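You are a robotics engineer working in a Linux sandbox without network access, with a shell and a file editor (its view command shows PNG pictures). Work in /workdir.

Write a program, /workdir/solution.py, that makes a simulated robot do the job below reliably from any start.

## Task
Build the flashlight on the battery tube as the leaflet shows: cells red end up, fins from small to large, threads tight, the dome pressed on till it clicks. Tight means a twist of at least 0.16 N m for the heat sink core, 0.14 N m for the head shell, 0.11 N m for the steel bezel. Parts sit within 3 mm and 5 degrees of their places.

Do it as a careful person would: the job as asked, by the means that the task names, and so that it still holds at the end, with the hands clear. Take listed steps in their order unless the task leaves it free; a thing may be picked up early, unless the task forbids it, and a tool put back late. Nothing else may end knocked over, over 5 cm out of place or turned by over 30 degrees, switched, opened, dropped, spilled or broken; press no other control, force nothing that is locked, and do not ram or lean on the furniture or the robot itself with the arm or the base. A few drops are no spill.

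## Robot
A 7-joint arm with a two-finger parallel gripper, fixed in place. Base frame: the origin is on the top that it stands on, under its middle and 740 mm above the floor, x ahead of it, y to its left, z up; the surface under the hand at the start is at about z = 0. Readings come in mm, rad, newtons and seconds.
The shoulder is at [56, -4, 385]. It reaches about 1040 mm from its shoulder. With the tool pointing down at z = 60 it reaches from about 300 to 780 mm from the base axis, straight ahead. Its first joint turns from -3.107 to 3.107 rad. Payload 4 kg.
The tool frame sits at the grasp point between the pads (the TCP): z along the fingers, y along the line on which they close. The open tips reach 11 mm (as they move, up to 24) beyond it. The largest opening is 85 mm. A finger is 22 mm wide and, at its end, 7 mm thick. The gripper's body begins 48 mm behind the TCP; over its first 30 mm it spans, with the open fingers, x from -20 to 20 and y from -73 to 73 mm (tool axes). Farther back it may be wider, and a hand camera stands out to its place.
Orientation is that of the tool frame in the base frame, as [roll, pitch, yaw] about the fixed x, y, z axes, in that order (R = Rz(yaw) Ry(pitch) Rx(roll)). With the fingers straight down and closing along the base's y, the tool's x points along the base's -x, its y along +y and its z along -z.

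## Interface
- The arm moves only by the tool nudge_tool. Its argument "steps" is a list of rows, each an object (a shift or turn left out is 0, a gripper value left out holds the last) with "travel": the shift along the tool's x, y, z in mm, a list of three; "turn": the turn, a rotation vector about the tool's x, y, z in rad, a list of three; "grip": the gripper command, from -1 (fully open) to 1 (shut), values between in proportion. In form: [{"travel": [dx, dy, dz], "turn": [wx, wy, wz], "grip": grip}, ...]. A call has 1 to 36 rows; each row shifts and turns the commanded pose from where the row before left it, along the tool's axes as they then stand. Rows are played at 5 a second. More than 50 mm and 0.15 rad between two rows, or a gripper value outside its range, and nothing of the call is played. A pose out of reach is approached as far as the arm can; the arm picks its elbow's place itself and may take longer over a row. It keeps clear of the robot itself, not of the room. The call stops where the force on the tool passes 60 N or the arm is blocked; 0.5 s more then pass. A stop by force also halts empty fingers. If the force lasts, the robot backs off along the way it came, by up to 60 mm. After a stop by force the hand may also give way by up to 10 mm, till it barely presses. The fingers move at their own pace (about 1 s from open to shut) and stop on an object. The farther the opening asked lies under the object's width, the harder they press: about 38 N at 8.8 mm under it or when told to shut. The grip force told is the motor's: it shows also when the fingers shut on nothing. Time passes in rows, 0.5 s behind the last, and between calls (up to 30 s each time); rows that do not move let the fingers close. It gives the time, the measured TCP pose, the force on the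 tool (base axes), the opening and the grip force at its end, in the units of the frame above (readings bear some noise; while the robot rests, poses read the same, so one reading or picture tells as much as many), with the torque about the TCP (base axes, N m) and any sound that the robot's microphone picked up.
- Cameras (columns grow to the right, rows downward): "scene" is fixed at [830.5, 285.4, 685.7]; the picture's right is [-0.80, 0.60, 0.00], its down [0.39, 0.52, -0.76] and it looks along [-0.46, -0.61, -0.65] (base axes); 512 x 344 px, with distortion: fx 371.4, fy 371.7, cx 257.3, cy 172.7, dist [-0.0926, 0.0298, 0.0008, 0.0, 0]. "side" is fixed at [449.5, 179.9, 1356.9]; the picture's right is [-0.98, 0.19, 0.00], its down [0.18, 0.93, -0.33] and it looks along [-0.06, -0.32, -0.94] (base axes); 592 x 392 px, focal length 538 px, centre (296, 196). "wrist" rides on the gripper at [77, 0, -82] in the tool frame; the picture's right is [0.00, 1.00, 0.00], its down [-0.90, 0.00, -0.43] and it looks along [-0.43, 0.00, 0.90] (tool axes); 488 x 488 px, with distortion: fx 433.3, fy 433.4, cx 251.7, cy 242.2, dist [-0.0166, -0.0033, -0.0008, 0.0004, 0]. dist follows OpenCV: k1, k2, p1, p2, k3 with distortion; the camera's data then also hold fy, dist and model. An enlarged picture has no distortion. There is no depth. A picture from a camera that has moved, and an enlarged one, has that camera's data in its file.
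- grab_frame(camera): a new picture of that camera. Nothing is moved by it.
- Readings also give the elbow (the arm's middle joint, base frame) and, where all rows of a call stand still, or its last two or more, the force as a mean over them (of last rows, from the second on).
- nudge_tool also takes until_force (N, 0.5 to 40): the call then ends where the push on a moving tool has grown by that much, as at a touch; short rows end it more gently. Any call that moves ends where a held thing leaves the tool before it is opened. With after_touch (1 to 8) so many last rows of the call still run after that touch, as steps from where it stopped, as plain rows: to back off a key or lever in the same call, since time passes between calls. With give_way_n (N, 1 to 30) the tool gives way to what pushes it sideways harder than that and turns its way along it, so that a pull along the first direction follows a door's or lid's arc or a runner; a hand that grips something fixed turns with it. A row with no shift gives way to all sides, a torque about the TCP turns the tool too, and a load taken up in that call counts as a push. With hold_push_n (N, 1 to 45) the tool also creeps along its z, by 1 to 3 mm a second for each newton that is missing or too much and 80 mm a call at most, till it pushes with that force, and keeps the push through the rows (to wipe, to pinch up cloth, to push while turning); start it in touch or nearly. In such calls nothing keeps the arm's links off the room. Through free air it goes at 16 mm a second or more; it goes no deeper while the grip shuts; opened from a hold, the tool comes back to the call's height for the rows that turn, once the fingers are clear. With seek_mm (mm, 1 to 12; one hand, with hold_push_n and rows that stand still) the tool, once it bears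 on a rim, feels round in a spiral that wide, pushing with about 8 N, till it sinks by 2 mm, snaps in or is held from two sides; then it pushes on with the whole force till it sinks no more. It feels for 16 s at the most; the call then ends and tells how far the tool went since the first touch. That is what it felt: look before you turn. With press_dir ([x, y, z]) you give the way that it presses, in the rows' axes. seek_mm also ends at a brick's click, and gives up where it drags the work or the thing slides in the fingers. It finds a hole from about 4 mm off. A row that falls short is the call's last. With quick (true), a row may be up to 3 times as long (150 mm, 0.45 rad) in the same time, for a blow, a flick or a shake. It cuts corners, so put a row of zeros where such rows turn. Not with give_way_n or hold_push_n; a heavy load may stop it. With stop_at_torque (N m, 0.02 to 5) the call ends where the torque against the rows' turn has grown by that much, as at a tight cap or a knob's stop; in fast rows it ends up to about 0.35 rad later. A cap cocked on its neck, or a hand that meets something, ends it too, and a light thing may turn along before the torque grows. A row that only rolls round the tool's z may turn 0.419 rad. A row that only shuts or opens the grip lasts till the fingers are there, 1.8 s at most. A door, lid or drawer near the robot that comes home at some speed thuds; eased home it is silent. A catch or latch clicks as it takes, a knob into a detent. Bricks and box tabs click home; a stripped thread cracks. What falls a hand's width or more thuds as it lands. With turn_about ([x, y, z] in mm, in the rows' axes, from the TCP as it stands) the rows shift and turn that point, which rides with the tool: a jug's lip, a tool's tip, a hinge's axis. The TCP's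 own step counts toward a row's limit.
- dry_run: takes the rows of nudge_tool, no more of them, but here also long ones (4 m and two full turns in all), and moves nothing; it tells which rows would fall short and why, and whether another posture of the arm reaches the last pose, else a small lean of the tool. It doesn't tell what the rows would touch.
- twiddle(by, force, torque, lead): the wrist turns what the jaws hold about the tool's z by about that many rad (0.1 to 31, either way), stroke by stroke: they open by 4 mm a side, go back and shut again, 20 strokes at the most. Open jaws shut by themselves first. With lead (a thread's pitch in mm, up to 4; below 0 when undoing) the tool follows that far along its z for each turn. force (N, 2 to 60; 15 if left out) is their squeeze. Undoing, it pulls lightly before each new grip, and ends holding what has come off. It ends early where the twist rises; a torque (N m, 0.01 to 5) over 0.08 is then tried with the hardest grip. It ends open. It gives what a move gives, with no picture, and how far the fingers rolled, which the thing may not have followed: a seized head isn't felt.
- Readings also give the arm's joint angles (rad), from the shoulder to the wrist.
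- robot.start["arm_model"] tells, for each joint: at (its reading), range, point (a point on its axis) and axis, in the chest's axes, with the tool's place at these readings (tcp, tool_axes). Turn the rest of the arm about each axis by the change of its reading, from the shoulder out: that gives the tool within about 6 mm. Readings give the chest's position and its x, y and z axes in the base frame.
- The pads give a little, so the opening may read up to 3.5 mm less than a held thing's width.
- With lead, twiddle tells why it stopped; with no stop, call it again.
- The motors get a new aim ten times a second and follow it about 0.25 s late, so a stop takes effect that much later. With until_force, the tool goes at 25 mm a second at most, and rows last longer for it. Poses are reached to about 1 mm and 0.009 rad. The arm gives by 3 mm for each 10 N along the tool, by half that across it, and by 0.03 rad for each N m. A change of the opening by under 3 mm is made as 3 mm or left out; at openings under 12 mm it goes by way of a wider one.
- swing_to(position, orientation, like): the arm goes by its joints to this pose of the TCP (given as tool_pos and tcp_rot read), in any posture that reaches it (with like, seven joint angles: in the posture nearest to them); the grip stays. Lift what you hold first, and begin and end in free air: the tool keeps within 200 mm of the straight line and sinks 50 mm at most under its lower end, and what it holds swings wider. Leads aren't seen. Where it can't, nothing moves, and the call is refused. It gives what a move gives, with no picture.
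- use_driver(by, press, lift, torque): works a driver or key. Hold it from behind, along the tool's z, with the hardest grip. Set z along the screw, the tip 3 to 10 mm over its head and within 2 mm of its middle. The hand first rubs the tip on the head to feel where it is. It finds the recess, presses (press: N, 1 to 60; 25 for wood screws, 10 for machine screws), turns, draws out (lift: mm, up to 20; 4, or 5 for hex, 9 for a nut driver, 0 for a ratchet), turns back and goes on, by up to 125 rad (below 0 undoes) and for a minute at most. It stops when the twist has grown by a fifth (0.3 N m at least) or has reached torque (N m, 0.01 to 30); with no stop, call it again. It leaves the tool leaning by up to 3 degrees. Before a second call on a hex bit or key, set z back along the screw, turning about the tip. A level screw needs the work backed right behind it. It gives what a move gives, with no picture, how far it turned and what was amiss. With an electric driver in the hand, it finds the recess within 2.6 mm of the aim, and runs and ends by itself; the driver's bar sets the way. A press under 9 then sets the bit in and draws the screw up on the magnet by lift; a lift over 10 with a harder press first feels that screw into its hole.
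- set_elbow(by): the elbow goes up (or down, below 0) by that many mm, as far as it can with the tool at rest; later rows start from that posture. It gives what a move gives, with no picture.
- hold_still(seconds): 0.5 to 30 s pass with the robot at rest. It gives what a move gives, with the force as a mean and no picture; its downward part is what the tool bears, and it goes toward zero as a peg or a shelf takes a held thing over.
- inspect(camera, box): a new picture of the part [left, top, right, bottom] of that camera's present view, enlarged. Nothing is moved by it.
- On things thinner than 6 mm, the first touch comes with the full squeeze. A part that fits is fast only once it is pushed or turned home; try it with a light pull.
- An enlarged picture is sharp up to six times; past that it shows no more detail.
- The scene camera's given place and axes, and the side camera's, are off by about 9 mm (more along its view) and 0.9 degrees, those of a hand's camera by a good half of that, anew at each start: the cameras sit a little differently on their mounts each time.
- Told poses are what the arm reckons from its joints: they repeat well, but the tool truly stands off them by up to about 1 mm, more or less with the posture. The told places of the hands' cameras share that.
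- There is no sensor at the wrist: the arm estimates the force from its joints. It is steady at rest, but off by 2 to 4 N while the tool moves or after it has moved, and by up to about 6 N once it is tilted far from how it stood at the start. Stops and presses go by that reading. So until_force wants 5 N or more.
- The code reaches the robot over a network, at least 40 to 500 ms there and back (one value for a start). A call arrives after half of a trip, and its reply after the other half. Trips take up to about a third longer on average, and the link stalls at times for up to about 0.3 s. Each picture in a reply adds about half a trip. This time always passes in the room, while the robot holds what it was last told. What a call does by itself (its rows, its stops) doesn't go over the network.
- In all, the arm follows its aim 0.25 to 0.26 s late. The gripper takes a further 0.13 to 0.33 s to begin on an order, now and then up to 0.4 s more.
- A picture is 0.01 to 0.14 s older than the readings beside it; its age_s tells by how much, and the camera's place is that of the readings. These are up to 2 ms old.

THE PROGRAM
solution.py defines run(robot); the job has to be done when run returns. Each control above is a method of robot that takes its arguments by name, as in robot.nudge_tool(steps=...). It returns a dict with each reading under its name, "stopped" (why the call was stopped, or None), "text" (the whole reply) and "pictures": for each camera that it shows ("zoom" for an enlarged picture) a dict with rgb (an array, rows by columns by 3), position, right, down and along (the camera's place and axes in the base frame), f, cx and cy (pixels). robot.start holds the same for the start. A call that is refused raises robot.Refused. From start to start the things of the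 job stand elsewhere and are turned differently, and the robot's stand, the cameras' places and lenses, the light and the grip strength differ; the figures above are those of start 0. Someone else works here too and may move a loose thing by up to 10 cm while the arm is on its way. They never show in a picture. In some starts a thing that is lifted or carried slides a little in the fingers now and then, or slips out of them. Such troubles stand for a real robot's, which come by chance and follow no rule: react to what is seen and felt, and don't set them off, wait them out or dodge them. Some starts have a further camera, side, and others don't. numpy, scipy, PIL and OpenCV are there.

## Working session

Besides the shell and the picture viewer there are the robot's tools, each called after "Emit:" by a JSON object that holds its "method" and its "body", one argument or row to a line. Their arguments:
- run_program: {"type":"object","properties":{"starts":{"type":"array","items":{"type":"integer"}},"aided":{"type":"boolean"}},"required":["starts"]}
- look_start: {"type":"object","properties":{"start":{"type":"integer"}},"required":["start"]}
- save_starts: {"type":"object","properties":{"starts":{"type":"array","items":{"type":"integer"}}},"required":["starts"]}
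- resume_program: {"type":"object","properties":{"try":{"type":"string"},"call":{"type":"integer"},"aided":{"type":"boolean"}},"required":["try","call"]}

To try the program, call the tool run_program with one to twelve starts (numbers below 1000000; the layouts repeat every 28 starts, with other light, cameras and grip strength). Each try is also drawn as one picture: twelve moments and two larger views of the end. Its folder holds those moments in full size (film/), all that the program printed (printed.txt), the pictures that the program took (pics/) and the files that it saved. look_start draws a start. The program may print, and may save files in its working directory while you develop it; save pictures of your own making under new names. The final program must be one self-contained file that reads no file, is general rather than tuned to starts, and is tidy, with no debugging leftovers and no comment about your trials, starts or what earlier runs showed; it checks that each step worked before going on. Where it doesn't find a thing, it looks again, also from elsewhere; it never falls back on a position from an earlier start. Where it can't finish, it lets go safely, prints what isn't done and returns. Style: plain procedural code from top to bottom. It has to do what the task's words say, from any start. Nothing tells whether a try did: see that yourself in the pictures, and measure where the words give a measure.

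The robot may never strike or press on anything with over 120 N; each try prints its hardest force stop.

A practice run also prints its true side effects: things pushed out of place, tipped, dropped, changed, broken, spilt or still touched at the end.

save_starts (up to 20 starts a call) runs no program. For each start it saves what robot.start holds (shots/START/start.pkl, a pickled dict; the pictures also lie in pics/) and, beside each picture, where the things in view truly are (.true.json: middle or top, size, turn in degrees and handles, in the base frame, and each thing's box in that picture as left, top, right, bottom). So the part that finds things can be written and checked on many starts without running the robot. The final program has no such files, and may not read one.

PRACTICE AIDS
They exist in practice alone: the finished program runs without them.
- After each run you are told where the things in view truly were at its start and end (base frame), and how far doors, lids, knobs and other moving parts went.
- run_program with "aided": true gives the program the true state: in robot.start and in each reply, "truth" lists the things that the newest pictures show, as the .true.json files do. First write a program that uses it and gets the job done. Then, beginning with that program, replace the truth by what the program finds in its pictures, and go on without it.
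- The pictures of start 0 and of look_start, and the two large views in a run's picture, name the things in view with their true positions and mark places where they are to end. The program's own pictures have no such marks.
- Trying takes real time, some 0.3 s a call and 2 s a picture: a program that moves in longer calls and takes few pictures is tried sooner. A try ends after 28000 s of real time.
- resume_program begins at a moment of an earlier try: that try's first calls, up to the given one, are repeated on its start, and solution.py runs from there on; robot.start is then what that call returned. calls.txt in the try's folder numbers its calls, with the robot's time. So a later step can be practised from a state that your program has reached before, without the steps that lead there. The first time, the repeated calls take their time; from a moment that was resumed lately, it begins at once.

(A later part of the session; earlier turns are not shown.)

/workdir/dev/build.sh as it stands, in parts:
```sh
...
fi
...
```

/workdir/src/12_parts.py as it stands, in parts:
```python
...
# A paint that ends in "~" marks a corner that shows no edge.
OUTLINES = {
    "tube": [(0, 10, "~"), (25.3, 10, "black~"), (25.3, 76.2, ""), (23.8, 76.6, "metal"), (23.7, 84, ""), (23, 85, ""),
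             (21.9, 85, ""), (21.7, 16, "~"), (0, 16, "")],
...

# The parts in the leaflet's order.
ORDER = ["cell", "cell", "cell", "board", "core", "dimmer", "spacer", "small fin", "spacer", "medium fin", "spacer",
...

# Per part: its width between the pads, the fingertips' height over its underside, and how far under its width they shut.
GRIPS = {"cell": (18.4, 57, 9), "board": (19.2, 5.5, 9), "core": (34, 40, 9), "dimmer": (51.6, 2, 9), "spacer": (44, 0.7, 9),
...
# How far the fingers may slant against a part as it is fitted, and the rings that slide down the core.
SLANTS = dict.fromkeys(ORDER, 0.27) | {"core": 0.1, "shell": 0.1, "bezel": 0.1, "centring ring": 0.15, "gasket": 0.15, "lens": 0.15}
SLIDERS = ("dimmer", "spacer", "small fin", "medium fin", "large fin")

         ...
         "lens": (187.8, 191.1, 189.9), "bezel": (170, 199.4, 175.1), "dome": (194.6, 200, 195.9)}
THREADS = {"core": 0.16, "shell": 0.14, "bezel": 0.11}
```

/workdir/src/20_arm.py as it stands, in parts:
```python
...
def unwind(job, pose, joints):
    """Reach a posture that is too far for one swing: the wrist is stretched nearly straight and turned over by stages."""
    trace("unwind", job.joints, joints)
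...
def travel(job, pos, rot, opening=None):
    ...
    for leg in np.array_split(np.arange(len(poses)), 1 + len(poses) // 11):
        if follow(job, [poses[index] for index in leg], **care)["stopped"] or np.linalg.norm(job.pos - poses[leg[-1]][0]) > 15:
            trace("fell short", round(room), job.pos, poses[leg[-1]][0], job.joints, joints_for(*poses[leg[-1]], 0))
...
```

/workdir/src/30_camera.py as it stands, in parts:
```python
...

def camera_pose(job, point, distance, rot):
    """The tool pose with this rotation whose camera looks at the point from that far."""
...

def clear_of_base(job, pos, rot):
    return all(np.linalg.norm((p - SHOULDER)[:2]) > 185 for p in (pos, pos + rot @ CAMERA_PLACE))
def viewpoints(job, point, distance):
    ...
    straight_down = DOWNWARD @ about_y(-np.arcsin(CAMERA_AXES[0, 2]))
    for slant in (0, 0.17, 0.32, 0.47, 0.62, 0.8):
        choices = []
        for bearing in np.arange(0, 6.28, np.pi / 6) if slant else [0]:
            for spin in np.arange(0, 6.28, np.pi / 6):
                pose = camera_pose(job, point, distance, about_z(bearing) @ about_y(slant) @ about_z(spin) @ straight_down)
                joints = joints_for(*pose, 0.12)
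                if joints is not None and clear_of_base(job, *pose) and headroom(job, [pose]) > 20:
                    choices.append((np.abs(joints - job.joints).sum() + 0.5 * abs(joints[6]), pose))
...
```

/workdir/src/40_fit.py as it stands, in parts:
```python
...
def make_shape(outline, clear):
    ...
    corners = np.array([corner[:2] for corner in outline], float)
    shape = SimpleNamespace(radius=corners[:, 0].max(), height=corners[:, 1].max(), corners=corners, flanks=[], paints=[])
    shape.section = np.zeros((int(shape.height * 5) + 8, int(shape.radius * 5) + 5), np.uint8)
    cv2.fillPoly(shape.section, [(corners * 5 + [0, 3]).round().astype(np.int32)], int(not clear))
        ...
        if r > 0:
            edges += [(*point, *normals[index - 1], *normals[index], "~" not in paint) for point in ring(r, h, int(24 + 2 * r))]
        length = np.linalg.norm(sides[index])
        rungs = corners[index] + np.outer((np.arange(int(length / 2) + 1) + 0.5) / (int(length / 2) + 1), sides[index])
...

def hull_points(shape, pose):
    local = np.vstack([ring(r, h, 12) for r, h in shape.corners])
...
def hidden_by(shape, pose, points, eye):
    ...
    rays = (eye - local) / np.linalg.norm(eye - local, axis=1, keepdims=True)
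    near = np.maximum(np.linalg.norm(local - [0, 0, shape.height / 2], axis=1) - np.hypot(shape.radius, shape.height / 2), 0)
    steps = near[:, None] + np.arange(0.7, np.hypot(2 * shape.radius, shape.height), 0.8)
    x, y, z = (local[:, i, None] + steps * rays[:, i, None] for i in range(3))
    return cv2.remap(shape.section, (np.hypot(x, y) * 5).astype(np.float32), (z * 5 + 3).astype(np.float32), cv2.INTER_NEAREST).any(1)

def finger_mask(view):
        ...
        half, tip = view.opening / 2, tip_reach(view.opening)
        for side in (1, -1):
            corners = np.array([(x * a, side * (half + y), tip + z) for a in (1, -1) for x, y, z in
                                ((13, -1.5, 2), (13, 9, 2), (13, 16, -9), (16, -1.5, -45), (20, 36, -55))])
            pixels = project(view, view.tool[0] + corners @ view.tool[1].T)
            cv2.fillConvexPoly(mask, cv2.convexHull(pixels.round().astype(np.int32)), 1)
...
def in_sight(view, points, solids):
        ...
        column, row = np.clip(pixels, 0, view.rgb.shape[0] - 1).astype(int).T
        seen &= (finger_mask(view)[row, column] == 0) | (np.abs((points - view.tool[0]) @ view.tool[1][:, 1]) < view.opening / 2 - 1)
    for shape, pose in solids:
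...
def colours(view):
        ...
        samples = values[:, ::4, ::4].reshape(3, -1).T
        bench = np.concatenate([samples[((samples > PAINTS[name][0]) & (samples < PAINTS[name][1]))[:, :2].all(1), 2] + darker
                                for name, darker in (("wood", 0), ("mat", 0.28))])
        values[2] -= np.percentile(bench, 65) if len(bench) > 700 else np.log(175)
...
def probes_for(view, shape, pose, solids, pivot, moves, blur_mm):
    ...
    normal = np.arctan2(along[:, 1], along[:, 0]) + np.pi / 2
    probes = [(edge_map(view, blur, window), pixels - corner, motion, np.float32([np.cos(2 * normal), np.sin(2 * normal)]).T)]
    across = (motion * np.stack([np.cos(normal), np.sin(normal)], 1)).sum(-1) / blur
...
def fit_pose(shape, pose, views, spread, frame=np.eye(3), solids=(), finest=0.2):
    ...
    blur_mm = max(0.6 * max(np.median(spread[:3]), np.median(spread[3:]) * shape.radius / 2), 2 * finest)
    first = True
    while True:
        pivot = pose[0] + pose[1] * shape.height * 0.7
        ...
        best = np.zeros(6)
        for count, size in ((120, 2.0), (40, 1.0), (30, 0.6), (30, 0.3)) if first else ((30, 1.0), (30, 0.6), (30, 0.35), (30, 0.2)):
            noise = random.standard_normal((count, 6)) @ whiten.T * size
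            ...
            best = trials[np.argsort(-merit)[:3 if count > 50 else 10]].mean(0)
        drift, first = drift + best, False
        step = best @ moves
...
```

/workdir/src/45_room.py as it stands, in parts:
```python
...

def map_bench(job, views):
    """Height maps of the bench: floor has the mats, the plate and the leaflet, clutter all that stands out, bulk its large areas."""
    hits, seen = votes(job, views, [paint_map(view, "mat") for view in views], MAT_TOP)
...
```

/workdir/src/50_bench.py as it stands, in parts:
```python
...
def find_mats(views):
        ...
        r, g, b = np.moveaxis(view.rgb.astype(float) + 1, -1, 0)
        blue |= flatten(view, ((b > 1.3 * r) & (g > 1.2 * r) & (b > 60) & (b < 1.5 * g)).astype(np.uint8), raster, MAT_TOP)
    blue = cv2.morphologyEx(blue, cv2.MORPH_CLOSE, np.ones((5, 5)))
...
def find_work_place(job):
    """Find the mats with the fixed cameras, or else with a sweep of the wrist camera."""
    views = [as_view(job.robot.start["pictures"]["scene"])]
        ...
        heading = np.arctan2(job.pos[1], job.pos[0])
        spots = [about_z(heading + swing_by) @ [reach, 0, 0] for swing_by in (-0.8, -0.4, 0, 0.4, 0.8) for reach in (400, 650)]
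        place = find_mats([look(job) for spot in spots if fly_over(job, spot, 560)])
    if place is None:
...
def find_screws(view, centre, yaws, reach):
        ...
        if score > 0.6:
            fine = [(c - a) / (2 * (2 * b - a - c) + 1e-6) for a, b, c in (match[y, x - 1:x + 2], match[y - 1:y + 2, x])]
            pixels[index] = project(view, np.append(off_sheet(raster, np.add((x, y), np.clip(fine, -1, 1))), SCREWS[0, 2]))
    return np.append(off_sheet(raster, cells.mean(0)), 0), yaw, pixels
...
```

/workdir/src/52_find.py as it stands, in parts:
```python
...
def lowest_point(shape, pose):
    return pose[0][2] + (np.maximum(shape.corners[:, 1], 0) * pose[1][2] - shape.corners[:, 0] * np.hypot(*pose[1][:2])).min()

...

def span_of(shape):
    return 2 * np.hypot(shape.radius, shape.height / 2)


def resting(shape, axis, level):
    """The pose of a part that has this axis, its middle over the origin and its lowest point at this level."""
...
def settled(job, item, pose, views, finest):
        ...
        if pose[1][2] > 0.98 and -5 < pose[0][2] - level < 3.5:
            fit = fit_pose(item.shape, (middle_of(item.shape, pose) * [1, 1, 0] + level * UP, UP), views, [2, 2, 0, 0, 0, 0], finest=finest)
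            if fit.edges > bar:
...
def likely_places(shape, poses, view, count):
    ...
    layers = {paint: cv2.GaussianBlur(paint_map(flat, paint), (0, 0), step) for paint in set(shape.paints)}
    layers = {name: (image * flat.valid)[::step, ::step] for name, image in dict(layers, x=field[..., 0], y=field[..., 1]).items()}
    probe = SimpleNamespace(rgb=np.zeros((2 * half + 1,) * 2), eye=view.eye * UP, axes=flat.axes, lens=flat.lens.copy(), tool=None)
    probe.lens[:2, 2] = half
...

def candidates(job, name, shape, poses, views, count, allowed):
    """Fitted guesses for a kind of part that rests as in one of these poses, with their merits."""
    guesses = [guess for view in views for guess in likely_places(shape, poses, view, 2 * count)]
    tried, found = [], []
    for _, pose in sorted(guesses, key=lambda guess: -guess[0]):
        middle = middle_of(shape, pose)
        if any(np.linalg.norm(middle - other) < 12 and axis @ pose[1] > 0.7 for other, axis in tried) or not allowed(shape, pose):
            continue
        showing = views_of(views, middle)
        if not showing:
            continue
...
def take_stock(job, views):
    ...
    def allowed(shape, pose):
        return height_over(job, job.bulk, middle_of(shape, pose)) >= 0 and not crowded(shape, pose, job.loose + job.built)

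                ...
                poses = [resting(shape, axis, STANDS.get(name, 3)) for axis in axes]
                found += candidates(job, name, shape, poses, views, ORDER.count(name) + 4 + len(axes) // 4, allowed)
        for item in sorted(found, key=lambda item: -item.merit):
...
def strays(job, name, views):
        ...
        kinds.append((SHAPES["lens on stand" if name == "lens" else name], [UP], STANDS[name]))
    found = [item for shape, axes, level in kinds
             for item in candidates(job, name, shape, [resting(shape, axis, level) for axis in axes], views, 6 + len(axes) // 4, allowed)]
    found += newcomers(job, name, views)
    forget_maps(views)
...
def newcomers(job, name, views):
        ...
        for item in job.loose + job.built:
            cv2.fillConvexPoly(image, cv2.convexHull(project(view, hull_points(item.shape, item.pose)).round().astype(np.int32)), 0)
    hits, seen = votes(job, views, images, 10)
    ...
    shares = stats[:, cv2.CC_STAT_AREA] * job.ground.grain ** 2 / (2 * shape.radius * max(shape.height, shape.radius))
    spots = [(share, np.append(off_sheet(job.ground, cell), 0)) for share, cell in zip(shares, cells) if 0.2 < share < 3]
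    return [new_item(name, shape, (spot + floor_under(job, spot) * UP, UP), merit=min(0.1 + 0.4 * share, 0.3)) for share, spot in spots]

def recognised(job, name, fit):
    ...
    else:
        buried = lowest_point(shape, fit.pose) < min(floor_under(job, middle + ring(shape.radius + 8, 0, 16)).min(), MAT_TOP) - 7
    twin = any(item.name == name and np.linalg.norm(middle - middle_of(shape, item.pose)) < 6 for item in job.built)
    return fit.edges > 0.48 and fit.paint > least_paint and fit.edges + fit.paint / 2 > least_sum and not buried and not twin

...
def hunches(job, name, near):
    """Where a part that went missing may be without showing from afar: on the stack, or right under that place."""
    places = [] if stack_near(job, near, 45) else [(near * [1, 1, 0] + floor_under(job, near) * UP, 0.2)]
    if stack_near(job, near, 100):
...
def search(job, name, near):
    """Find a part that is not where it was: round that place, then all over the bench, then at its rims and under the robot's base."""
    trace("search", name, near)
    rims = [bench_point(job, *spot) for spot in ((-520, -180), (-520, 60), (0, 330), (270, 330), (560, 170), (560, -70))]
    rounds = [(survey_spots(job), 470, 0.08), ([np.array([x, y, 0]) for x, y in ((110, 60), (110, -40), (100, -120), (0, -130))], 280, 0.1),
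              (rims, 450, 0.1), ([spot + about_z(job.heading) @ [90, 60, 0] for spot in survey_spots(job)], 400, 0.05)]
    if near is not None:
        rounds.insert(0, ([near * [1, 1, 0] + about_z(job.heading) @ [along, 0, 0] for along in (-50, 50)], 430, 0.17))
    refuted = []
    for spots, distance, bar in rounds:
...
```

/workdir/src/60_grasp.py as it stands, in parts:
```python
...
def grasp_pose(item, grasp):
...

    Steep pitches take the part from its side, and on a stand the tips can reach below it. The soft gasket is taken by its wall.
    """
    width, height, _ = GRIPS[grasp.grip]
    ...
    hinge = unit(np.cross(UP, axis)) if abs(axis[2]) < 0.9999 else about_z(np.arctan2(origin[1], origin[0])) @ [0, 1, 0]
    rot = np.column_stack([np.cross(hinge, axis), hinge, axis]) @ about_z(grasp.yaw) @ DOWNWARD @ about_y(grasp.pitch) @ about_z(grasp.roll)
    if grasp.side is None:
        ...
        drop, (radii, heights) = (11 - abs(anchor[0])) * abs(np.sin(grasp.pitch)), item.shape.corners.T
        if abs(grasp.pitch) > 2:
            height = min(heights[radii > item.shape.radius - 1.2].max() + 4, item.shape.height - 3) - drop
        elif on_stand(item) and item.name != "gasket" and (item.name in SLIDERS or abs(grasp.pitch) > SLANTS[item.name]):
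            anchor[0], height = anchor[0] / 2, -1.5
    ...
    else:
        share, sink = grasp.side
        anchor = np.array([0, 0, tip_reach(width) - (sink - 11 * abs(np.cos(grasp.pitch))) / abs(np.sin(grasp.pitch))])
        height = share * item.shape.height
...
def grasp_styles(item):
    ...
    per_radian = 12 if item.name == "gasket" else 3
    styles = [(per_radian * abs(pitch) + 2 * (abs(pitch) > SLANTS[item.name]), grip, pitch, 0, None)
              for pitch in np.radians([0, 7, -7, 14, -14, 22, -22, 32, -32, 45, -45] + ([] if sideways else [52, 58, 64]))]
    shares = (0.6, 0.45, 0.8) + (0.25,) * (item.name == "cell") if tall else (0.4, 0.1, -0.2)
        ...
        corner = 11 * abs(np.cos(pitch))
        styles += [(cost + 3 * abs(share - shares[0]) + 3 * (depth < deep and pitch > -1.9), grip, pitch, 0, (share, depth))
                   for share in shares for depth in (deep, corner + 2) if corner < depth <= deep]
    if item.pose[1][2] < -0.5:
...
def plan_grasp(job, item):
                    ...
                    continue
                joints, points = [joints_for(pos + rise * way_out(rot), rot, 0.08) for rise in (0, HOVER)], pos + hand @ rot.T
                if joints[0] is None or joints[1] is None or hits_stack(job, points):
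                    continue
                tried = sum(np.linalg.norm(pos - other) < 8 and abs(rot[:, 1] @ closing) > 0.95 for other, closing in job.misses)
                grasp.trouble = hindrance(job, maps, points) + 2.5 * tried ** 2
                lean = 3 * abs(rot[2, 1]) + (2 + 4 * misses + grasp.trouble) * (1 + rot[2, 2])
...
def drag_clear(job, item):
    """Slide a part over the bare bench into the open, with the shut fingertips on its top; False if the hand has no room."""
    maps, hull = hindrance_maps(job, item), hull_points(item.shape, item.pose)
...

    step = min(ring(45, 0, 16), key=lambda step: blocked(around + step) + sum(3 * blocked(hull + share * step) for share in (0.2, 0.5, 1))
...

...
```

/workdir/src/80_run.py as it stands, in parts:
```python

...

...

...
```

```bash
cd /workdir; cp -r src /tmp/src_before_tidy; cat > dev/e1.py <<'E'
from ed import *
import re,ast
p='/workdir/src/12_parts.py'; s=open(p).read()
def wrap(head,items,tail,width=118):
    lines=[head]; pad=' '*len(head)
    for i,it in enumerate(items):
        it+= ',' if i<len(items)-1 else tail
        if len(lines[-1])+len(it)+1>width: lines.append(pad+it)
        else: lines[-1]+=('' if lines[-1]==head else ' ')+it
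    return '\n'.join(lines)
def q(x): return repr(x).replace("'",'"')
def table(name):
    a=s.index(f'\n{name} = {{')+1; b=s.index('}\n',a)+1
    return a,b,ast.literal_eval(s[a+len(name)+3:b])
a,b,O=table('OUTLINES')
s=s[:a]+'OUTLINES = {\n'+'\n'.join(wrap(f'    {q(k)}: [',[q(c) for c in v],'],') for k,v in O.items())+'\n}'+s[b:]
for n in ('STANDS','GRIPS','SEATS'):
    a,b,O=table(n); s=s[:a]+wrap(n+' = {',[f'{q(k)}: {q(v)}' for k,v in O.items()],'}')+s[b:]
open(p,'w').write(s)
ed('12','''# Per part: its width between the pads, the fingertips' height over its underside, and how far under its width they shut.''',
'''# Per grip: the width between the pads, the fingertips' height over the part's underside, and the squeeze in mm.''',
'''"bezel": 0.1, "centring ring": 0.15, "gasket": 0.15, "lens": 0.15}''','''"bezel": 0.1,
                                       "centring ring": 0.15, "gasket": 0.15, "lens": 0.15}''',
'# The parts in the leaflet\'s order.','# The parts in the leaflet\'s order, the heights of their stands, and the order in which they are looked for.',
'THREADS = {','\n# The least twist of each thread, in N m.\nTHREADS = {')
ed('20','"""Reach a posture that is too far for one swing: the wrist is stretched nearly straight and turned over by stages."""',
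'"""Reach a posture that is too far for one swing: stretch the wrist nearly straight and turn it over by stages."""',
'''        if follow(job, [poses[index] for index in leg], **care)["stopped"] or np.linalg.norm(job.pos - poses[leg[-1]][0]) > 15:''',
'''        stopped = follow(job, [poses[index] for index in leg], **care)["stopped"]
        if stopped or np.linalg.norm(job.pos - poses[leg[-1]][0]) > 15:''')
ed('30','''                pose = camera_pose(job, point, distance, about_z(bearing) @ about_y(slant) @ about_z(spin) @ straight_down)''',
'''                pose = camera_pose(point, distance, about_z(bearing) @ about_y(lean) @ about_z(spin) @ straight_down)''',
'for slant in (0, 0.17','for lean in (0, 0.17','np.pi / 6) if slant else','np.pi / 6) if lean else',
'def camera_pose(job, point','def camera_pose(point','def clear_of_base(job, pos','def clear_of_base(pos','clear_of_base(job, *pose)','clear_of_base(*pose)')
ed('40','''    shape = SimpleNamespace(radius=corners[:, 0].max(), height=corners[:, 1].max(), corners=corners, flanks=[], paints=[])''',
'''    radius, height = corners.max(0)
    shape = SimpleNamespace(radius=radius, height=height, corners=corners, flanks=[], paints=[])''',
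'np.zeros((int(shape.height * 5) + 8, int(shape.radius * 5) + 5), np.uint8)','np.zeros((int(height * 5) + 8, int(radius * 5) + 5), np.uint8)',
'''"~" not in paint) for point in ring(r, h, int(24 + 2 * r))]''','''"~" not in paint)
                      for point in ring(r, h, int(24 + 2 * r))]''',
'''    near = np.maximum(np.linalg.norm(local - [0, 0, shape.height / 2], axis=1) - np.hypot(shape.radius, shape.height / 2), 0)
    steps = near[:, None] + np.arange(0.7, np.hypot(2 * shape.radius, shape.height), 0.8)''',
'''    near = np.maximum(np.linalg.norm(local - [0, 0, shape.height / 2], axis=1) - span_of(shape) / 2, 0)
    steps = near[:, None] + np.arange(0.7, span_of(shape), 0.8)''',
'''    return cv2.remap(shape.section, (np.hypot(x, y) * 5).astype(np.float32), (z * 5 + 3).astype(np.float32), cv2.INTER_NEAREST).any(1)''',
'''    return cv2.remap(shape.section, np.float32(np.hypot(x, y) * 5), np.float32(z * 5 + 3), cv2.INTER_NEAREST).any(1)''',
'def hull_points(shape, pose):','''def span_of(shape):
    return np.hypot(2 * shape.radius, shape.height)


def hull_points(shape, pose):''',
'''        seen &= (finger_mask(view)[row, column] == 0) | (np.abs((points - view.tool[0]) @ view.tool[1][:, 1]) < view.opening / 2 - 1)''',
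'''        between_pads = np.abs((points - view.tool[0]) @ view.tool[1][:, 1]) < view.opening / 2 - 1
        seen &= (finger_mask(view)[row, column] == 0) | between_pads''',
'''    for side in (1, -1):
        angle = np.arctan2(eye[1], eye[0]) + side * np.arccos(np.clip(cosine, -1, 1))
        points.append(np.stack([r * np.cos(angle), r * np.sin(angle), h], 1)[np.abs(cosine) < 1])
        tangents.append(np.stack([-normal_h * np.cos(angle), -normal_h * np.sin(angle), normal_r], 1)[np.abs(cosine) < 1])''',
'''    grazed = np.abs(cosine) < 1
    for side in (1, -1):
        angle = np.arctan2(eye[1], eye[0]) + side * np.arccos(np.clip(cosine, -1, 1))
        points.append(np.stack([r * np.cos(angle), r * np.sin(angle), h], 1)[grazed])
        tangents.append(np.stack([-normal_h * np.cos(angle), -normal_h * np.sin(angle), normal_r], 1)[grazed])''',
'''        bench = np.concatenate([samples[((samples > PAINTS[name][0]) & (samples < PAINTS[name][1]))[:, :2].all(1), 2] + darker
                                for name, darker in (("wood", 0), ("mat", 0.28))])''',
'''        wood, mat = (samples[((samples > low) & (samples < high))[:, :2].all(1), 2]
                     for low, high in (PAINTS["wood"], PAINTS["mat"]))
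        bench = np.concatenate([wood, mat + 0.28])''',
'''    probes = [(edge_map(view, blur, window), pixels - corner, motion, np.float32([np.cos(2 * normal), np.sin(2 * normal)]).T)]''',
'''    doubled = np.float32([np.cos(2 * normal), np.sin(2 * normal)]).T
    probes = [(edge_map(view, blur, window), pixels - corner, motion, doubled)]''',
'''    first = True
''','''    draws = ((120, 2.0), (40, 1.0), (30, 0.6), (30, 0.3))
''',
'''in ((120, 2.0), (40, 1.0), (30, 0.6), (30, 0.3)) if first else ((30, 1.0), (30, 0.6), (30, 0.35), (30, 0.2)):''','in draws:',
'drift, first = drift + best, False','drift, draws = drift + best, ((30, 1.0), (30, 0.6), (30, 0.35), (30, 0.2))')
ed('45','''    """Height maps of the bench: floor has the mats, the plate and the leaflet, clutter all that stands out, bulk its large areas."""''',
'''    """Make the height maps of the bench.

    The floor has the mats, the plate and the leaflet, clutter all else that stands out, and bulk its large areas.
    """''')
ed('50','''        blue |= flatten(view, ((b > 1.3 * r) & (g > 1.2 * r) & (b > 60) & (b < 1.5 * g)).astype(np.uint8), raster, MAT_TOP)''',
'''        blue |= flatten(view, np.uint8((b > 1.3 * r) & (g > 1.2 * r) & (b > 60) & (b < 1.5 * g)), raster, MAT_TOP)''',
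'''        spots = [about_z(heading + swing_by) @ [reach, 0, 0] for swing_by in (-0.8, -0.4, 0, 0.4, 0.8) for reach in (400, 650)]
        place = find_mats([look(job) for spot in spots if fly_over(job, spot, 560)])''',
'''        spots = [about_z(heading + 0.4 * step) @ [reach, 0, 0] for step in range(-2, 3) for reach in (400, 650)]
        place = find_mats(survey(job, spots, 560))''',
'Find the mats with the fixed cameras,','Find the mats with the scene camera,',
'''            fine = [(c - a) / (2 * (2 * b - a - c) + 1e-6) for a, b, c in (match[y, x - 1:x + 2], match[y - 1:y + 2, x])]
            pixels[index] = project(view, np.append(off_sheet(raster, np.add((x, y), np.clip(fine, -1, 1))), SCREWS[0, 2]))''',
'''            cross = (match[y, x - 1:x + 2], match[y - 1:y + 2, x])
            peak = np.clip([(c - a) / (2 * (2 * b - a - c) + 1e-6) for a, b, c in cross], -1, 1) + (x, y)
            pixels[index] = project(view, np.append(off_sheet(raster, peak), SCREWS[0, 2]))''')
ed('52','''def span_of(shape):
    return 2 * np.hypot(shape.radius, shape.height / 2)


''','',
'''    return pose[0][2] + (np.maximum(shape.corners[:, 1], 0) * pose[1][2] - shape.corners[:, 0] * np.hypot(*pose[1][:2])).min()''',
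'''    radii, heights = shape.corners.T
    return pose[0][2] + (np.maximum(heights, 0) * pose[1][2] - radii * np.hypot(*pose[1][:2])).min()''',
'''            fit = fit_pose(item.shape, (middle_of(item.shape, pose) * [1, 1, 0] + level * UP, UP), views, [2, 2, 0, 0, 0, 0], finest=finest)''',
'''            standing = (middle_of(item.shape, pose) * [1, 1, 0] + level * UP, UP)
            fit = fit_pose(item.shape, standing, views, [2, 2, 0, 0, 0, 0], finest=finest)''',
'''    layers = {name: (image * flat.valid)[::step, ::step] for name, image in dict(layers, x=field[..., 0], y=field[..., 1]).items()}
    probe = SimpleNamespace(rgb=np.zeros((2 * half + 1,) * 2), eye=view.eye * UP, axes=flat.axes, lens=flat.lens.copy(), tool=None)''',
'''    layers.update(x=field[..., 0], y=field[..., 1])
    layers = {name: (image * flat.valid)[::step, ::step] for name, image in layers.items()}
    probe = SimpleNamespace(rgb=np.zeros((2 * half + 1,) * 2), eye=view.eye * UP, axes=flat.axes,
                            lens=flat.lens.copy(), tool=None)''',
'''        if any(np.linalg.norm(middle - other) < 12 and axis @ pose[1] > 0.7 for other, axis in tried) or not allowed(shape, pose):
            continue
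        showing = views_of(views, middle)
        if not showing:''','''        if any(np.linalg.norm(middle - other) < 12 and axis @ pose[1] > 0.7 for other, axis in tried):
            continue
        showing = allowed(shape, pose) and views_of(views, middle)
        if not showing:''',
'''        return height_over(job, job.bulk, middle_of(shape, pose)) >= 0 and not crowded(shape, pose, job.loose + job.built)''',
'''        in_the_open = height_over(job, job.bulk, middle_of(shape, pose)) >= 0
        return in_the_open and not crowded(shape, pose, job.loose + job.built)''',
'''    found = [item for shape, axes, level in kinds
             for item in candidates(job, name, shape, [resting(shape, axis, level) for axis in axes], views, 6 + len(axes) // 4, allowed)]
''','''    found = []
    for shape, axes, level in kinds:
        poses = [resting(shape, axis, level) for axis in axes]
        found += candidates(name, shape, poses, views, 6 + len(axes) // 4, allowed)
''','def candidates(job, name,','def candidates(name,','found += candidates(job, name,','found += candidates(name,',
'''            cv2.fillConvexPoly(image, cv2.convexHull(project(view, hull_points(item.shape, item.pose)).round().astype(np.int32)), 0)''',
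'''            pixels = project(view, hull_points(item.shape, item.pose)).round().astype(np.int32)
            cv2.fillConvexPoly(image, cv2.convexHull(pixels), 0)''',
'''    spots = [(share, np.append(off_sheet(job.ground, cell), 0)) for share, cell in zip(shares, cells) if 0.2 < share < 3]
    return [new_item(name, shape, (spot + floor_under(job, spot) * UP, UP), merit=min(0.1 + 0.4 * share, 0.3)) for share, spot in spots]''',
'''    return [new_item(name, shape, (on_floor(job, off_sheet(job.ground, cell)), UP), merit=min(0.1 + 0.4 * share, 0.3))
            for share, cell in zip(shares, cells) if 0.2 < share < 3]''',
'[(near * [1, 1, 0] + floor_under(job, near) * UP, 0.2)]','[(on_floor(job, near), 0.2)]',
'''        buried = lowest_point(shape, fit.pose) < min(floor_under(job, middle + ring(shape.radius + 8, 0, 16)).min(), MAT_TOP) - 7''',
'''        floor = min(floor_under(job, middle + ring(shape.radius + 8, 0, 16)).min(), MAT_TOP)
        buried = lowest_point(shape, fit.pose) < floor - 7''',
'''    return fit.edges > 0.48 and fit.paint > least_paint and fit.edges + fit.paint / 2 > least_sum and not buried and not twin''',
'''    matches = fit.edges > 0.48 and fit.paint > least_paint and fit.edges + fit.paint / 2 > least_sum
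    return matches and not buried and not twin''',
'''    """Find a part that is not where it was: round that place, then all over the bench, then at its rims and under the robot's base."""''',
'''    """Find a part that is not where it was: round that place, all over the bench, by the robot's base, at the rims."""''',
'''    rims = [bench_point(job, *spot) for spot in ((-520, -180), (-520, 60), (0, 330), (270, 330), (560, 170), (560, -70))]
    rounds = [(survey_spots(job), 470, 0.08), ([np.array([x, y, 0]) for x, y in ((110, 60), (110, -40), (100, -120), (0, -130))], 280, 0.1),
              (rims, 450, 0.1), ([spot + about_z(job.heading) @ [90, 60, 0] for spot in survey_spots(job)], 400, 0.05)]
    if near is not None:
        rounds.insert(0, ([near * [1, 1, 0] + about_z(job.heading) @ [along, 0, 0] for along in (-50, 50)], 430, 0.17))
''','''    by_base = np.array([(110, 60, 0), (110, -40, 0), (100, -120, 0), (0, -130, 0)])
    rims = [bench_point(job, *spot)
            for spot in ((-520, -180), (-520, 60), (0, 330), (270, 330), (560, 170), (560, -70))]
    staggered = [spot + about_z(job.heading) @ [90, 60, 0] for spot in survey_spots(job)]
    rounds = [(survey_spots(job), 470, 0.08), (by_base, 280, 0.1), (rims, 450, 0.1), (staggered, 400, 0.05)]
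    if near is not None:
        rounds.insert(0, ([near * [1, 1, 0] + about_z(job.heading) @ [along, 0, 0] for along in (-50, 50)], 430, 0.17))
''')
ed('45','''def map_bench(job, views):''','''def on_floor(job, place):
    spot = np.array([place[0], place[1], 0.0])
    return spot + floor_under(job, spot) * UP


def map_bench(job, views):''')
ed('60','''    Steep pitches take the part from its side, and on a stand the tips can reach below it. The soft gasket is taken by its wall.''',
'''    Steep pitches take the part from its side, and on a stand the tips can reach below it.
    The soft gasket is taken by its wall, deep enough for the inner finger to bear on its flange.''',
'''    rot = np.column_stack([np.cross(hinge, axis), hinge, axis]) @ about_z(grasp.yaw) @ DOWNWARD @ about_y(grasp.pitch) @ about_z(grasp.roll)''',
'''    frame = np.column_stack([np.cross(hinge, axis), hinge, axis])
    rot = frame @ about_z(grasp.yaw) @ DOWNWARD @ about_y(grasp.pitch) @ about_z(grasp.roll)''',
'''        if abs(grasp.pitch) > 2:
''','''        reaches_under = item.name in SLIDERS or item.name != "gasket" and abs(grasp.pitch) > SLANTS[item.name]
        if abs(grasp.pitch) > 2:
''','''elif on_stand(item) and item.name != "gasket" and (item.name in SLIDERS or abs(grasp.pitch) > SLANTS[item.name]):''','elif on_stand(item) and reaches_under:',
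'''        share, sink = grasp.side
        anchor = np.array([0, 0, tip_reach(width) - (sink - 11''','''        share, depth = grasp.side
        anchor = np.array([0, 0, tip_reach(width) - (depth - 11''',
'''    styles = [(per_radian * abs(pitch) + 2 * (abs(pitch) > SLANTS[item.name]), grip, pitch, 0, None)
              for pitch in np.radians([0, 7, -7, 14, -14, 22, -22, 32, -32, 45, -45] + ([] if sideways else [52, 58, 64]))]''',
'''    pitches = [0, 7, -7, 14, -14, 22, -22, 32, -32, 45, -45] + ([] if sideways else [52, 58, 64])
    styles = [(per_radian * abs(pitch) + 2 * (abs(pitch) > SLANTS[item.name]), grip, pitch, 0, None)
              for pitch in np.radians(pitches)]''',
'''        styles += [(cost + 3 * abs(share - shares[0]) + 3 * (depth < deep and pitch > -1.9), grip, pitch, 0, (share, depth))
                   for share in shares for depth in (deep, corner + 2) if corner < depth <= deep]''',
'''        depths = [(3 * (depth < deep and pitch > -1.9), depth) for depth in (deep, corner + 2) if corner < depth <= deep]
        styles += [(cost + 3 * abs(share - shares[0]) + extra, grip, pitch, 0, (share, depth))
                   for share in shares for extra, depth in depths]''',
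'''                joints, points = [joints_for(pos + rise * way_out(rot), rot, 0.08) for rise in (0, HOVER)], pos + hand @ rot.T
''','''                joints = [joints_for(pos + rise * way_out(rot), rot, 0.08) for rise in (0, HOVER)]
                points = pos + hand @ rot.T
''','''abs(rot[:, 1] @ closing) > 0.95 for other, closing in job.misses)''','''abs(rot[:, 1] @ closing) > 0.95
                            for other, closing in job.misses)''',
'''"""Slide a part over the bare bench into the open, with the shut fingertips on its top; False if the hand has no room."""''',
'''"""Slide a part over the bench into the open, with the shut fingertips on its top; False if there is no room."""''',
'''    step = min(ring(45, 0, 16), key=lambda step: blocked(around + step) + sum(3 * blocked(hull + share * step) for share in (0.2, 0.5, 1))
               + 0.3 * sum(unit(step) @ unit(other) > 0.6 for other in job.drags))
''','''    def cost(step):
        repeats = sum(unit(step) @ unit(other) > 0.6 for other in job.drags)
        return blocked(around + step) + sum(3 * blocked(hull + share * step) for share in (0.2, 0.5, 1)) + 0.3 * repeats

    step = min(ring(45, 0, 16), key=cost)
''',
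'''    grasp.yaw = min(np.arange(72) * np.pi / 36,
                    key=lambda yaw: np.abs(grasp_pose(item, SimpleNamespace(**dict(vars(grasp), yaw=yaw)))[1] - job.aim[1]).sum())
    pos, rot = grasp_pose(item, grasp)
''','''    poses = [grasp_pose(item, SimpleNamespace(**dict(vars(grasp), yaw=yaw))) for yaw in np.arange(72) * np.pi / 36]
    pos, rot = min(poses, key=lambda pose: np.abs(pose[1] - job.aim[1]).sum())
''',
'''    item.in_hand = (origin, axis) if grasp.roll else (np.array([origin[0], wall_offset(grasp.grip), origin[2]]), unit(axis * [1, 0, 1]))
''','''    if not grasp.roll:
        origin[1], axis = wall_offset(grasp.grip), unit(axis * [1, 0, 1])
    item.in_hand = (origin, axis)
''',
'''        job.stands += [item.pose[0] + ring(item.shape.radius - 2, 0, 16), item.pose[0] + ring(item.shape.corners[:, 0].min() or 5, 5.3, 16)]''',
'''        bore = item.shape.corners[:, 0].min() or 5
        job.stands += [item.pose[0] + ring(item.shape.radius - 2, 0, 16), item.pose[0] + ring(bore, 5.3, 16)]''',
'''    stopped = follow(job, [(start + rise * UP + push * way, rot) for rise, push in ((15, 0), (14, 8), (13, 22))])["stopped"]
    trace("whisked", job.pos - start, job.opening, stopped)''','''    follow(job, [(start + rise * UP + push * way, rot) for rise, push in ((15, 0), (14, 8), (13, 22))])
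    trace("whisked", job.pos - start, job.opening)''',
'''    """The hand's rotation that brings the held part as near upright as the bench leaves room for; if it cannot stand, it stays level."""''',
'''    """The hand's rotation that brings the held part as near upright as the bench leaves room for.

    A part that cannot be stood up that way is put down as it is.
    """''',
'''                cost = extra + hindrance(job, maps, pos + swept) + 0.1 * np.abs(joints[0] - job.joints).sum() + max(map(strain, joints))
                options.append((cost, place, yaw))''','''                effort = 0.1 * np.abs(joints[0] - job.joints).sum() + max(map(strain, joints))
                options.append((extra + hindrance(job, maps, pos + swept) + effort, place, yaw))''',
'''        if np.ptp(near) == 0 and near[0] <= MAT_TOP and all(joints_for(spot + z * UP, rot, 0.1) is not None for z in (20, 100)):''',
'''        level = np.ptp(near) == 0 and near[0] <= MAT_TOP
        if level and all(joints_for(spot + z * UP, rot, 0.1) is not None for z in (20, 100)):''')
ed('70','''    if not plan or not travel(job, *placing_pose(job, over + 22 * UP, plan[1])) or not still_holding(job) or not check_hold(job):
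        return False
    if slant(job) > 1.3 * SLANTS[name]:
''','''    if not plan or not travel(job, *placing_pose(job, over + 22 * UP, plan[1])):
        return False
    if not still_holding(job) or not check_hold(job) or slant(job) > 1.3 * SLANTS[name]:
''',
'''    stopped = lower(job, [1] * first + [slide / max(count, 1)] * count + [1] * int(round(depth - slide - first)), force=6)
''','''    rows = [1] * first + [slide / max(count, 1)] * count + [1] * int(round(depth - slide - first))
    stopped = lower(job, rows, force=6)
''',
'''        fit = max((fit_pose(shape, (seat + height * UP, UP), [view], spread, solids=solids) for height, spread in guesses),
                  key=lambda fit: fit.edges + fit.paint / 4 + recognised(job, name, fit))''',
'''        fits = [fit_pose(shape, (seat + height * UP, UP), [view], spread, solids=solids) for height, spread in guesses]
        fit = max(fits, key=lambda fit: fit.edges + fit.paint / 4 + recognised(job, name, fit))''')
ed('80','''

def new_job(robot):
''','''

# ---------------------------------------------------------------- the whole job

def new_job(robot):
    """All that is known about the arm, the camera, the bench and the parts."""
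''','''                          balance=np.zeros(2), held=None, heard="", loose=[], built=[], stands=[], misses=[], drags=[], leads=[],
                          eye_offsets=[], ground''','''                          balance=np.zeros(2), held=None, heard="", loose=[], built=[], stands=[], misses=[],
                          drags=[], leads=[], eye_offsets=[], ground''',
'''def prepare(job):
''','''def prepare(job):
    """Find the tube, calibrate the camera on it, and find the parts."""
''','''def build(job):
''','''def build(job):
    """Fit the parts one after the other."""
''')
E
dev/py dev/e1.py && dev/build.sh - && cd src && awk 'length>120 && $1 !~ /^trace\(/ {print substr(FILENAME,1,2)":"FNR": "$0}' [0-8]*.py; cat 12_parts.py | sed -n '18,100p'
```

```text
2031 solution.py
60:87:         depths = [(3 * (depth < deep and pitch > -1.9), depth) for depth in (deep, corner + 2) if corner < depth <= deep]
# Outlines as (radius, height, paint of the face that follows), from the underside outward, up and back.
# A paint that ends in "~" marks a corner that shows no edge.
OUTLINES = {
    "tube": [(0, 10, "~"), (25.3, 10, "black~"), (25.3, 76.2, ""), (23.8, 76.6, "metal"), (23.7, 84, ""),
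             (23, 85, ""), (21.9, 85, ""), (21.7, 16, "~"), (0, 16, "")],
    "cell": [(0, 0, ""), (9.2, 0.2, "yellow"), (9.2, 53.1, "red"), (9.2, 58.8, "yellow"), (9.2, 64.3, "yellow"),
             (7.6, 65, "red"), (3.4, 65, ""), (0, 65, "")],
    "board": [(0, 0, "green"), (6, 0, "yellow"), (17, 0, "green"), (20.6, 0, ""), (20.6, 2, "~"),
              (20.3, 2.2, "yellow"), (18, 2.2, "green"), (9.6, 2.2, "~"), (9.6, 12.5, "black"), (3, 12.5, "~"),
              (2.7, 14, "yellow"), (0, 14, "")],
    "core": [(0, 9.2, ""), (24.1, 9.2, "black"), (24, 0, "black"), (27, 0.2, "black"), (27, 12.4, "black~"),
             (26.5, 13, "black"), (17, 13, "metal"), (17, 64, ""), (16.3, 64.3, "metal~"), (16.3, 70.9, ""),
             (14.3, 71, ""), (13.4, 70, "~"), (13.4, 66.7, ""), (0, 66.7, "")],
    "dimmer": [(17.6, 0.5, "blue"), (25.7, 0, "blue"), (25.8, 9, "blue"), (24.8, 10, "blue"), (18.4, 10, "blue"),
               (17.6, 9, "blue")],
    "spacer": [(17.7, 0, "black"), (22, 0.6, "black"), (22, 4.3, "black"), (21.4, 5, "black~"), (18.2, 5, "~"),
               (17.6, 4.3, "black")],
    "small fin": [(17.5, 0.9, "copper~"), (23.4, 0, ""), (23.4, 7.8, "copper"), (18.4, 8, ""), (17.5, 7.1, "")],
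    "medium fin": [(17.5, 0.9, "copper~"), (26.1, 0, ""), (26.1, 7.8, "copper"), (18.4, 8, ""), (17.5, 7.1, "")],
    "large fin": [(17.5, 0.9, "copper~"), (28.9, 0, ""), (28.9, 7.8, "copper"), (18.4, 8, ""), (17.5, 7.1, "")],
    "pill": [(0, 0, "yellow"), (13, 0.7, "yellow"), (13, 9.3, ""), (11.5, 11, "white"), (2.4, 11, "~"),
             (1.6, 14, "yellow~"), (0, 14.5, "")],
    "centring ring": [(4, 0, "white~"), (8, 0.6, "grey"), (8, 4.1, ""), (7.2, 5, "white"), (4.8, 5, ""),
                      (3.9, 4.1, "")],
    "shell": [(17.3, 0.7, "black"), (23.6, 0.5, "black"), (23.6, 8, "black~"), (28.7, 22, "black~"),
              (28.6, 30, "black"), (26.6, 30, "metal"), (26.6, 37.2, ""), (25.5, 38.2, ""), (24.6, 38, "black"),
              (24.6, 24, "black~"), (17.3, 9, "black~")],
    "reflector": [(8.7, 0.6, ""), (12, 0.3, ""), (23.9, 20.2, ""), (23.8, 32.3, ""), (22.6, 32.3, ""),
                  (8.7, 5.3, "")],
    "gasket": [(21.4, 3.3, "green~"), (24.4, 3, "green~"), (24.4, 0, "green~"), (26.2, 0, "green"),
               (26.2, 7.8, "green"), (24.4, 7.5, "green"), (24.6, 4.5, "green"), (21.4, 4.7, "")],
    "lens": [(0, 0, ""), (23.3, 0.5, ""), (23.6, 6, ""), (20, 7.2, "glass~"), (0, 11, "")],
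    "lens on stand": [(0, -7.5, ""), (17.8, -7.5, ""), (17.8, -0.1, "grey"), (0, -0.1, ""), (0, 0, ""),
                      (23.3, 0.5, ""), (23.6, 6, "mat"), (20, 6, "~"), (0, 11, "")],
    "bezel": [(27, 0.3, "metal"), (29.6, 0.3, ""), (29.6, 27.9, ""), (27.6, 30, "metal"), (22.2, 30, ""),
              (21.4, 29.1, ""), (21.4, 24.3, ""), (27, 24.3, "~")],
    "dome": [(0, 0, "white"), (21.5, 0.5, "grey"), (21.5, 5.5, "~"), (24, 5.5, "grey"), (23.9, 22.3, "white~"),
             (22.5, 26, "white~"), (19.8, 28.7, "white~"), (15, 30.3, "white~"), (0, 33, "")],
}

# Plain rings are the same either way up.
REVERSIBLE = ("dimmer", "spacer", "small fin", "medium fin", "large fin", "centring ring", "gasket")

# The parts in the leaflet's order, the heights of their stands, and the order in which they are looked for.
ORDER = ["cell", "cell", "cell", "board", "core", "dimmer", "spacer", "small fin", "spacer", "medium fin", "spacer",
         "large fin", "pill", "centring ring", "shell", "reflector", "gasket", "lens", "bezel", "dome"]
STANDS = {"spacer": 14, "small fin": 14, "medium fin": 14, "large fin": 14, "centring ring": 14, "gasket": 11,
          "lens": 14}
SEARCH_ORDER = [("board", "dimmer", "gasket", "small fin", "medium fin", "large fin", "spacer"),
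                ("cell", "pill", "core", "shell", "reflector", "bezel", "dome", "lens"), ("centring ring",)]

# How well a part has to match: its paint, and its edges and half its paint together. Dark parts show little of either.
LEAST_MATCH = dict.fromkeys(ORDER, (0.25, 0.9)) | {"cell": (0.24, 0.66), "core": (0.15, 0.68), "shell": (0.05, 0.6),
                                                   "spacer": (0.25, 0.82), "lens": (0.5, 0.85), "bezel": (0.15, 0.68)}

# Per grip: the width between the pads, the fingertips' height over the part's underside, and the squeeze in mm.
GRIPS = {"cell": (18.4, 57, 9), "board": (19.2, 5.5, 9), "core": (34, 40, 9), "dimmer": (51.6, 2, 9),
         "spacer": (44, 0.7, 9), "small fin": (46.8, 1.5, 9), "medium fin": (52.2, 1.5, 9),
         "large fin": (57.8, 1.5, 9), "pill": (26, 4.5, 9), "centring ring": (16, 0.8, 4), "shell": (57.4, 15, 9),
         "reflector": (47.8, 24, 5), "gasket": (7.7, 0, 7.7), "gasket on stand": (52.4, -3.8, 1.7),
         "lens": (47.2, 1.2, 9), "bezel": (59.2, 8, 9), "dome": (48, 10, 5), "cell ends": (65, 0, 9),
         "core ends": (71, 0, 9), "board rim": (41.2, 0, 9)}
HOVER = 60.0

# How far the fingers may slant against a part as it is fitted, and the rings that slide down the core.
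SLANTS = dict.fromkeys(ORDER, 0.27) | {"core": 0.1, "shell": 0.1, "bezel": 0.1,
                                       "centring ring": 0.15, "gasket": 0.15, "lens": 0.15}
SLIDERS = ("dimmer", "spacer", "small fin", "medium fin", "large fin")

# Heights of each part's underside: seated, where it first meets the work, and where the hand can lower it no further.
SEATS = {"cell": (16, 85.3, 31.5), "board": (81, 85.3, 81), "core": (76.6, 85.3, 81.9), "dimmer": (89.6, 147.6, 89.6),
         "spacer": (99.6, 147.6, 99.6), "small fin": (104.6, 147.6, 104.6), "medium fin": (117.6, 147.6, 117.6),
         "large fin": (130.6, 147.6, 130.6), "pill": (143.2, 147.6, 143.2), "centring ring": (154.2, 157.7, 154.2),
         "shell": (139.4, 159, 144.7), "reflector": (154.1, 177.6, 154.1), "gasket": (183.1, 186.4, 184.4),
         "lens": (187.8, 191.1, 189.9), "bezel": (170, 199.4, 175.1), "dome": (194.6, 200, 195.9)}

# The least twist of each thread, in N m.
THREADS = {"core": 0.16, "shell": 0.14, "bezel": 0.11}
```

```bash
cd /workdir; cat > dev/e1.py <<'E'
from ed import *
ed('60','''        depths = [(3 * (depth < deep and pitch > -1.9), depth) for depth in (deep, corner + 2) if corner < depth <= deep]''',
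'''        depths = [(3 * (depth < deep and pitch > -1.9), depth)
                  for depth in (deep, corner + 2) if corner < depth <= deep]''')
ed('80','''        build(job)
    except (RuntimeError, robot.Refused) as trouble:''','''        build(job)
        print("Done: every part is seated, the threads are tight and the dome has clicked.")
    except Exception as trouble:''')
E
dev/py dev/e1.py && dev/final.sh; dev/build.sh -
```

```text
1900 solution.py
2033 solution.py
```

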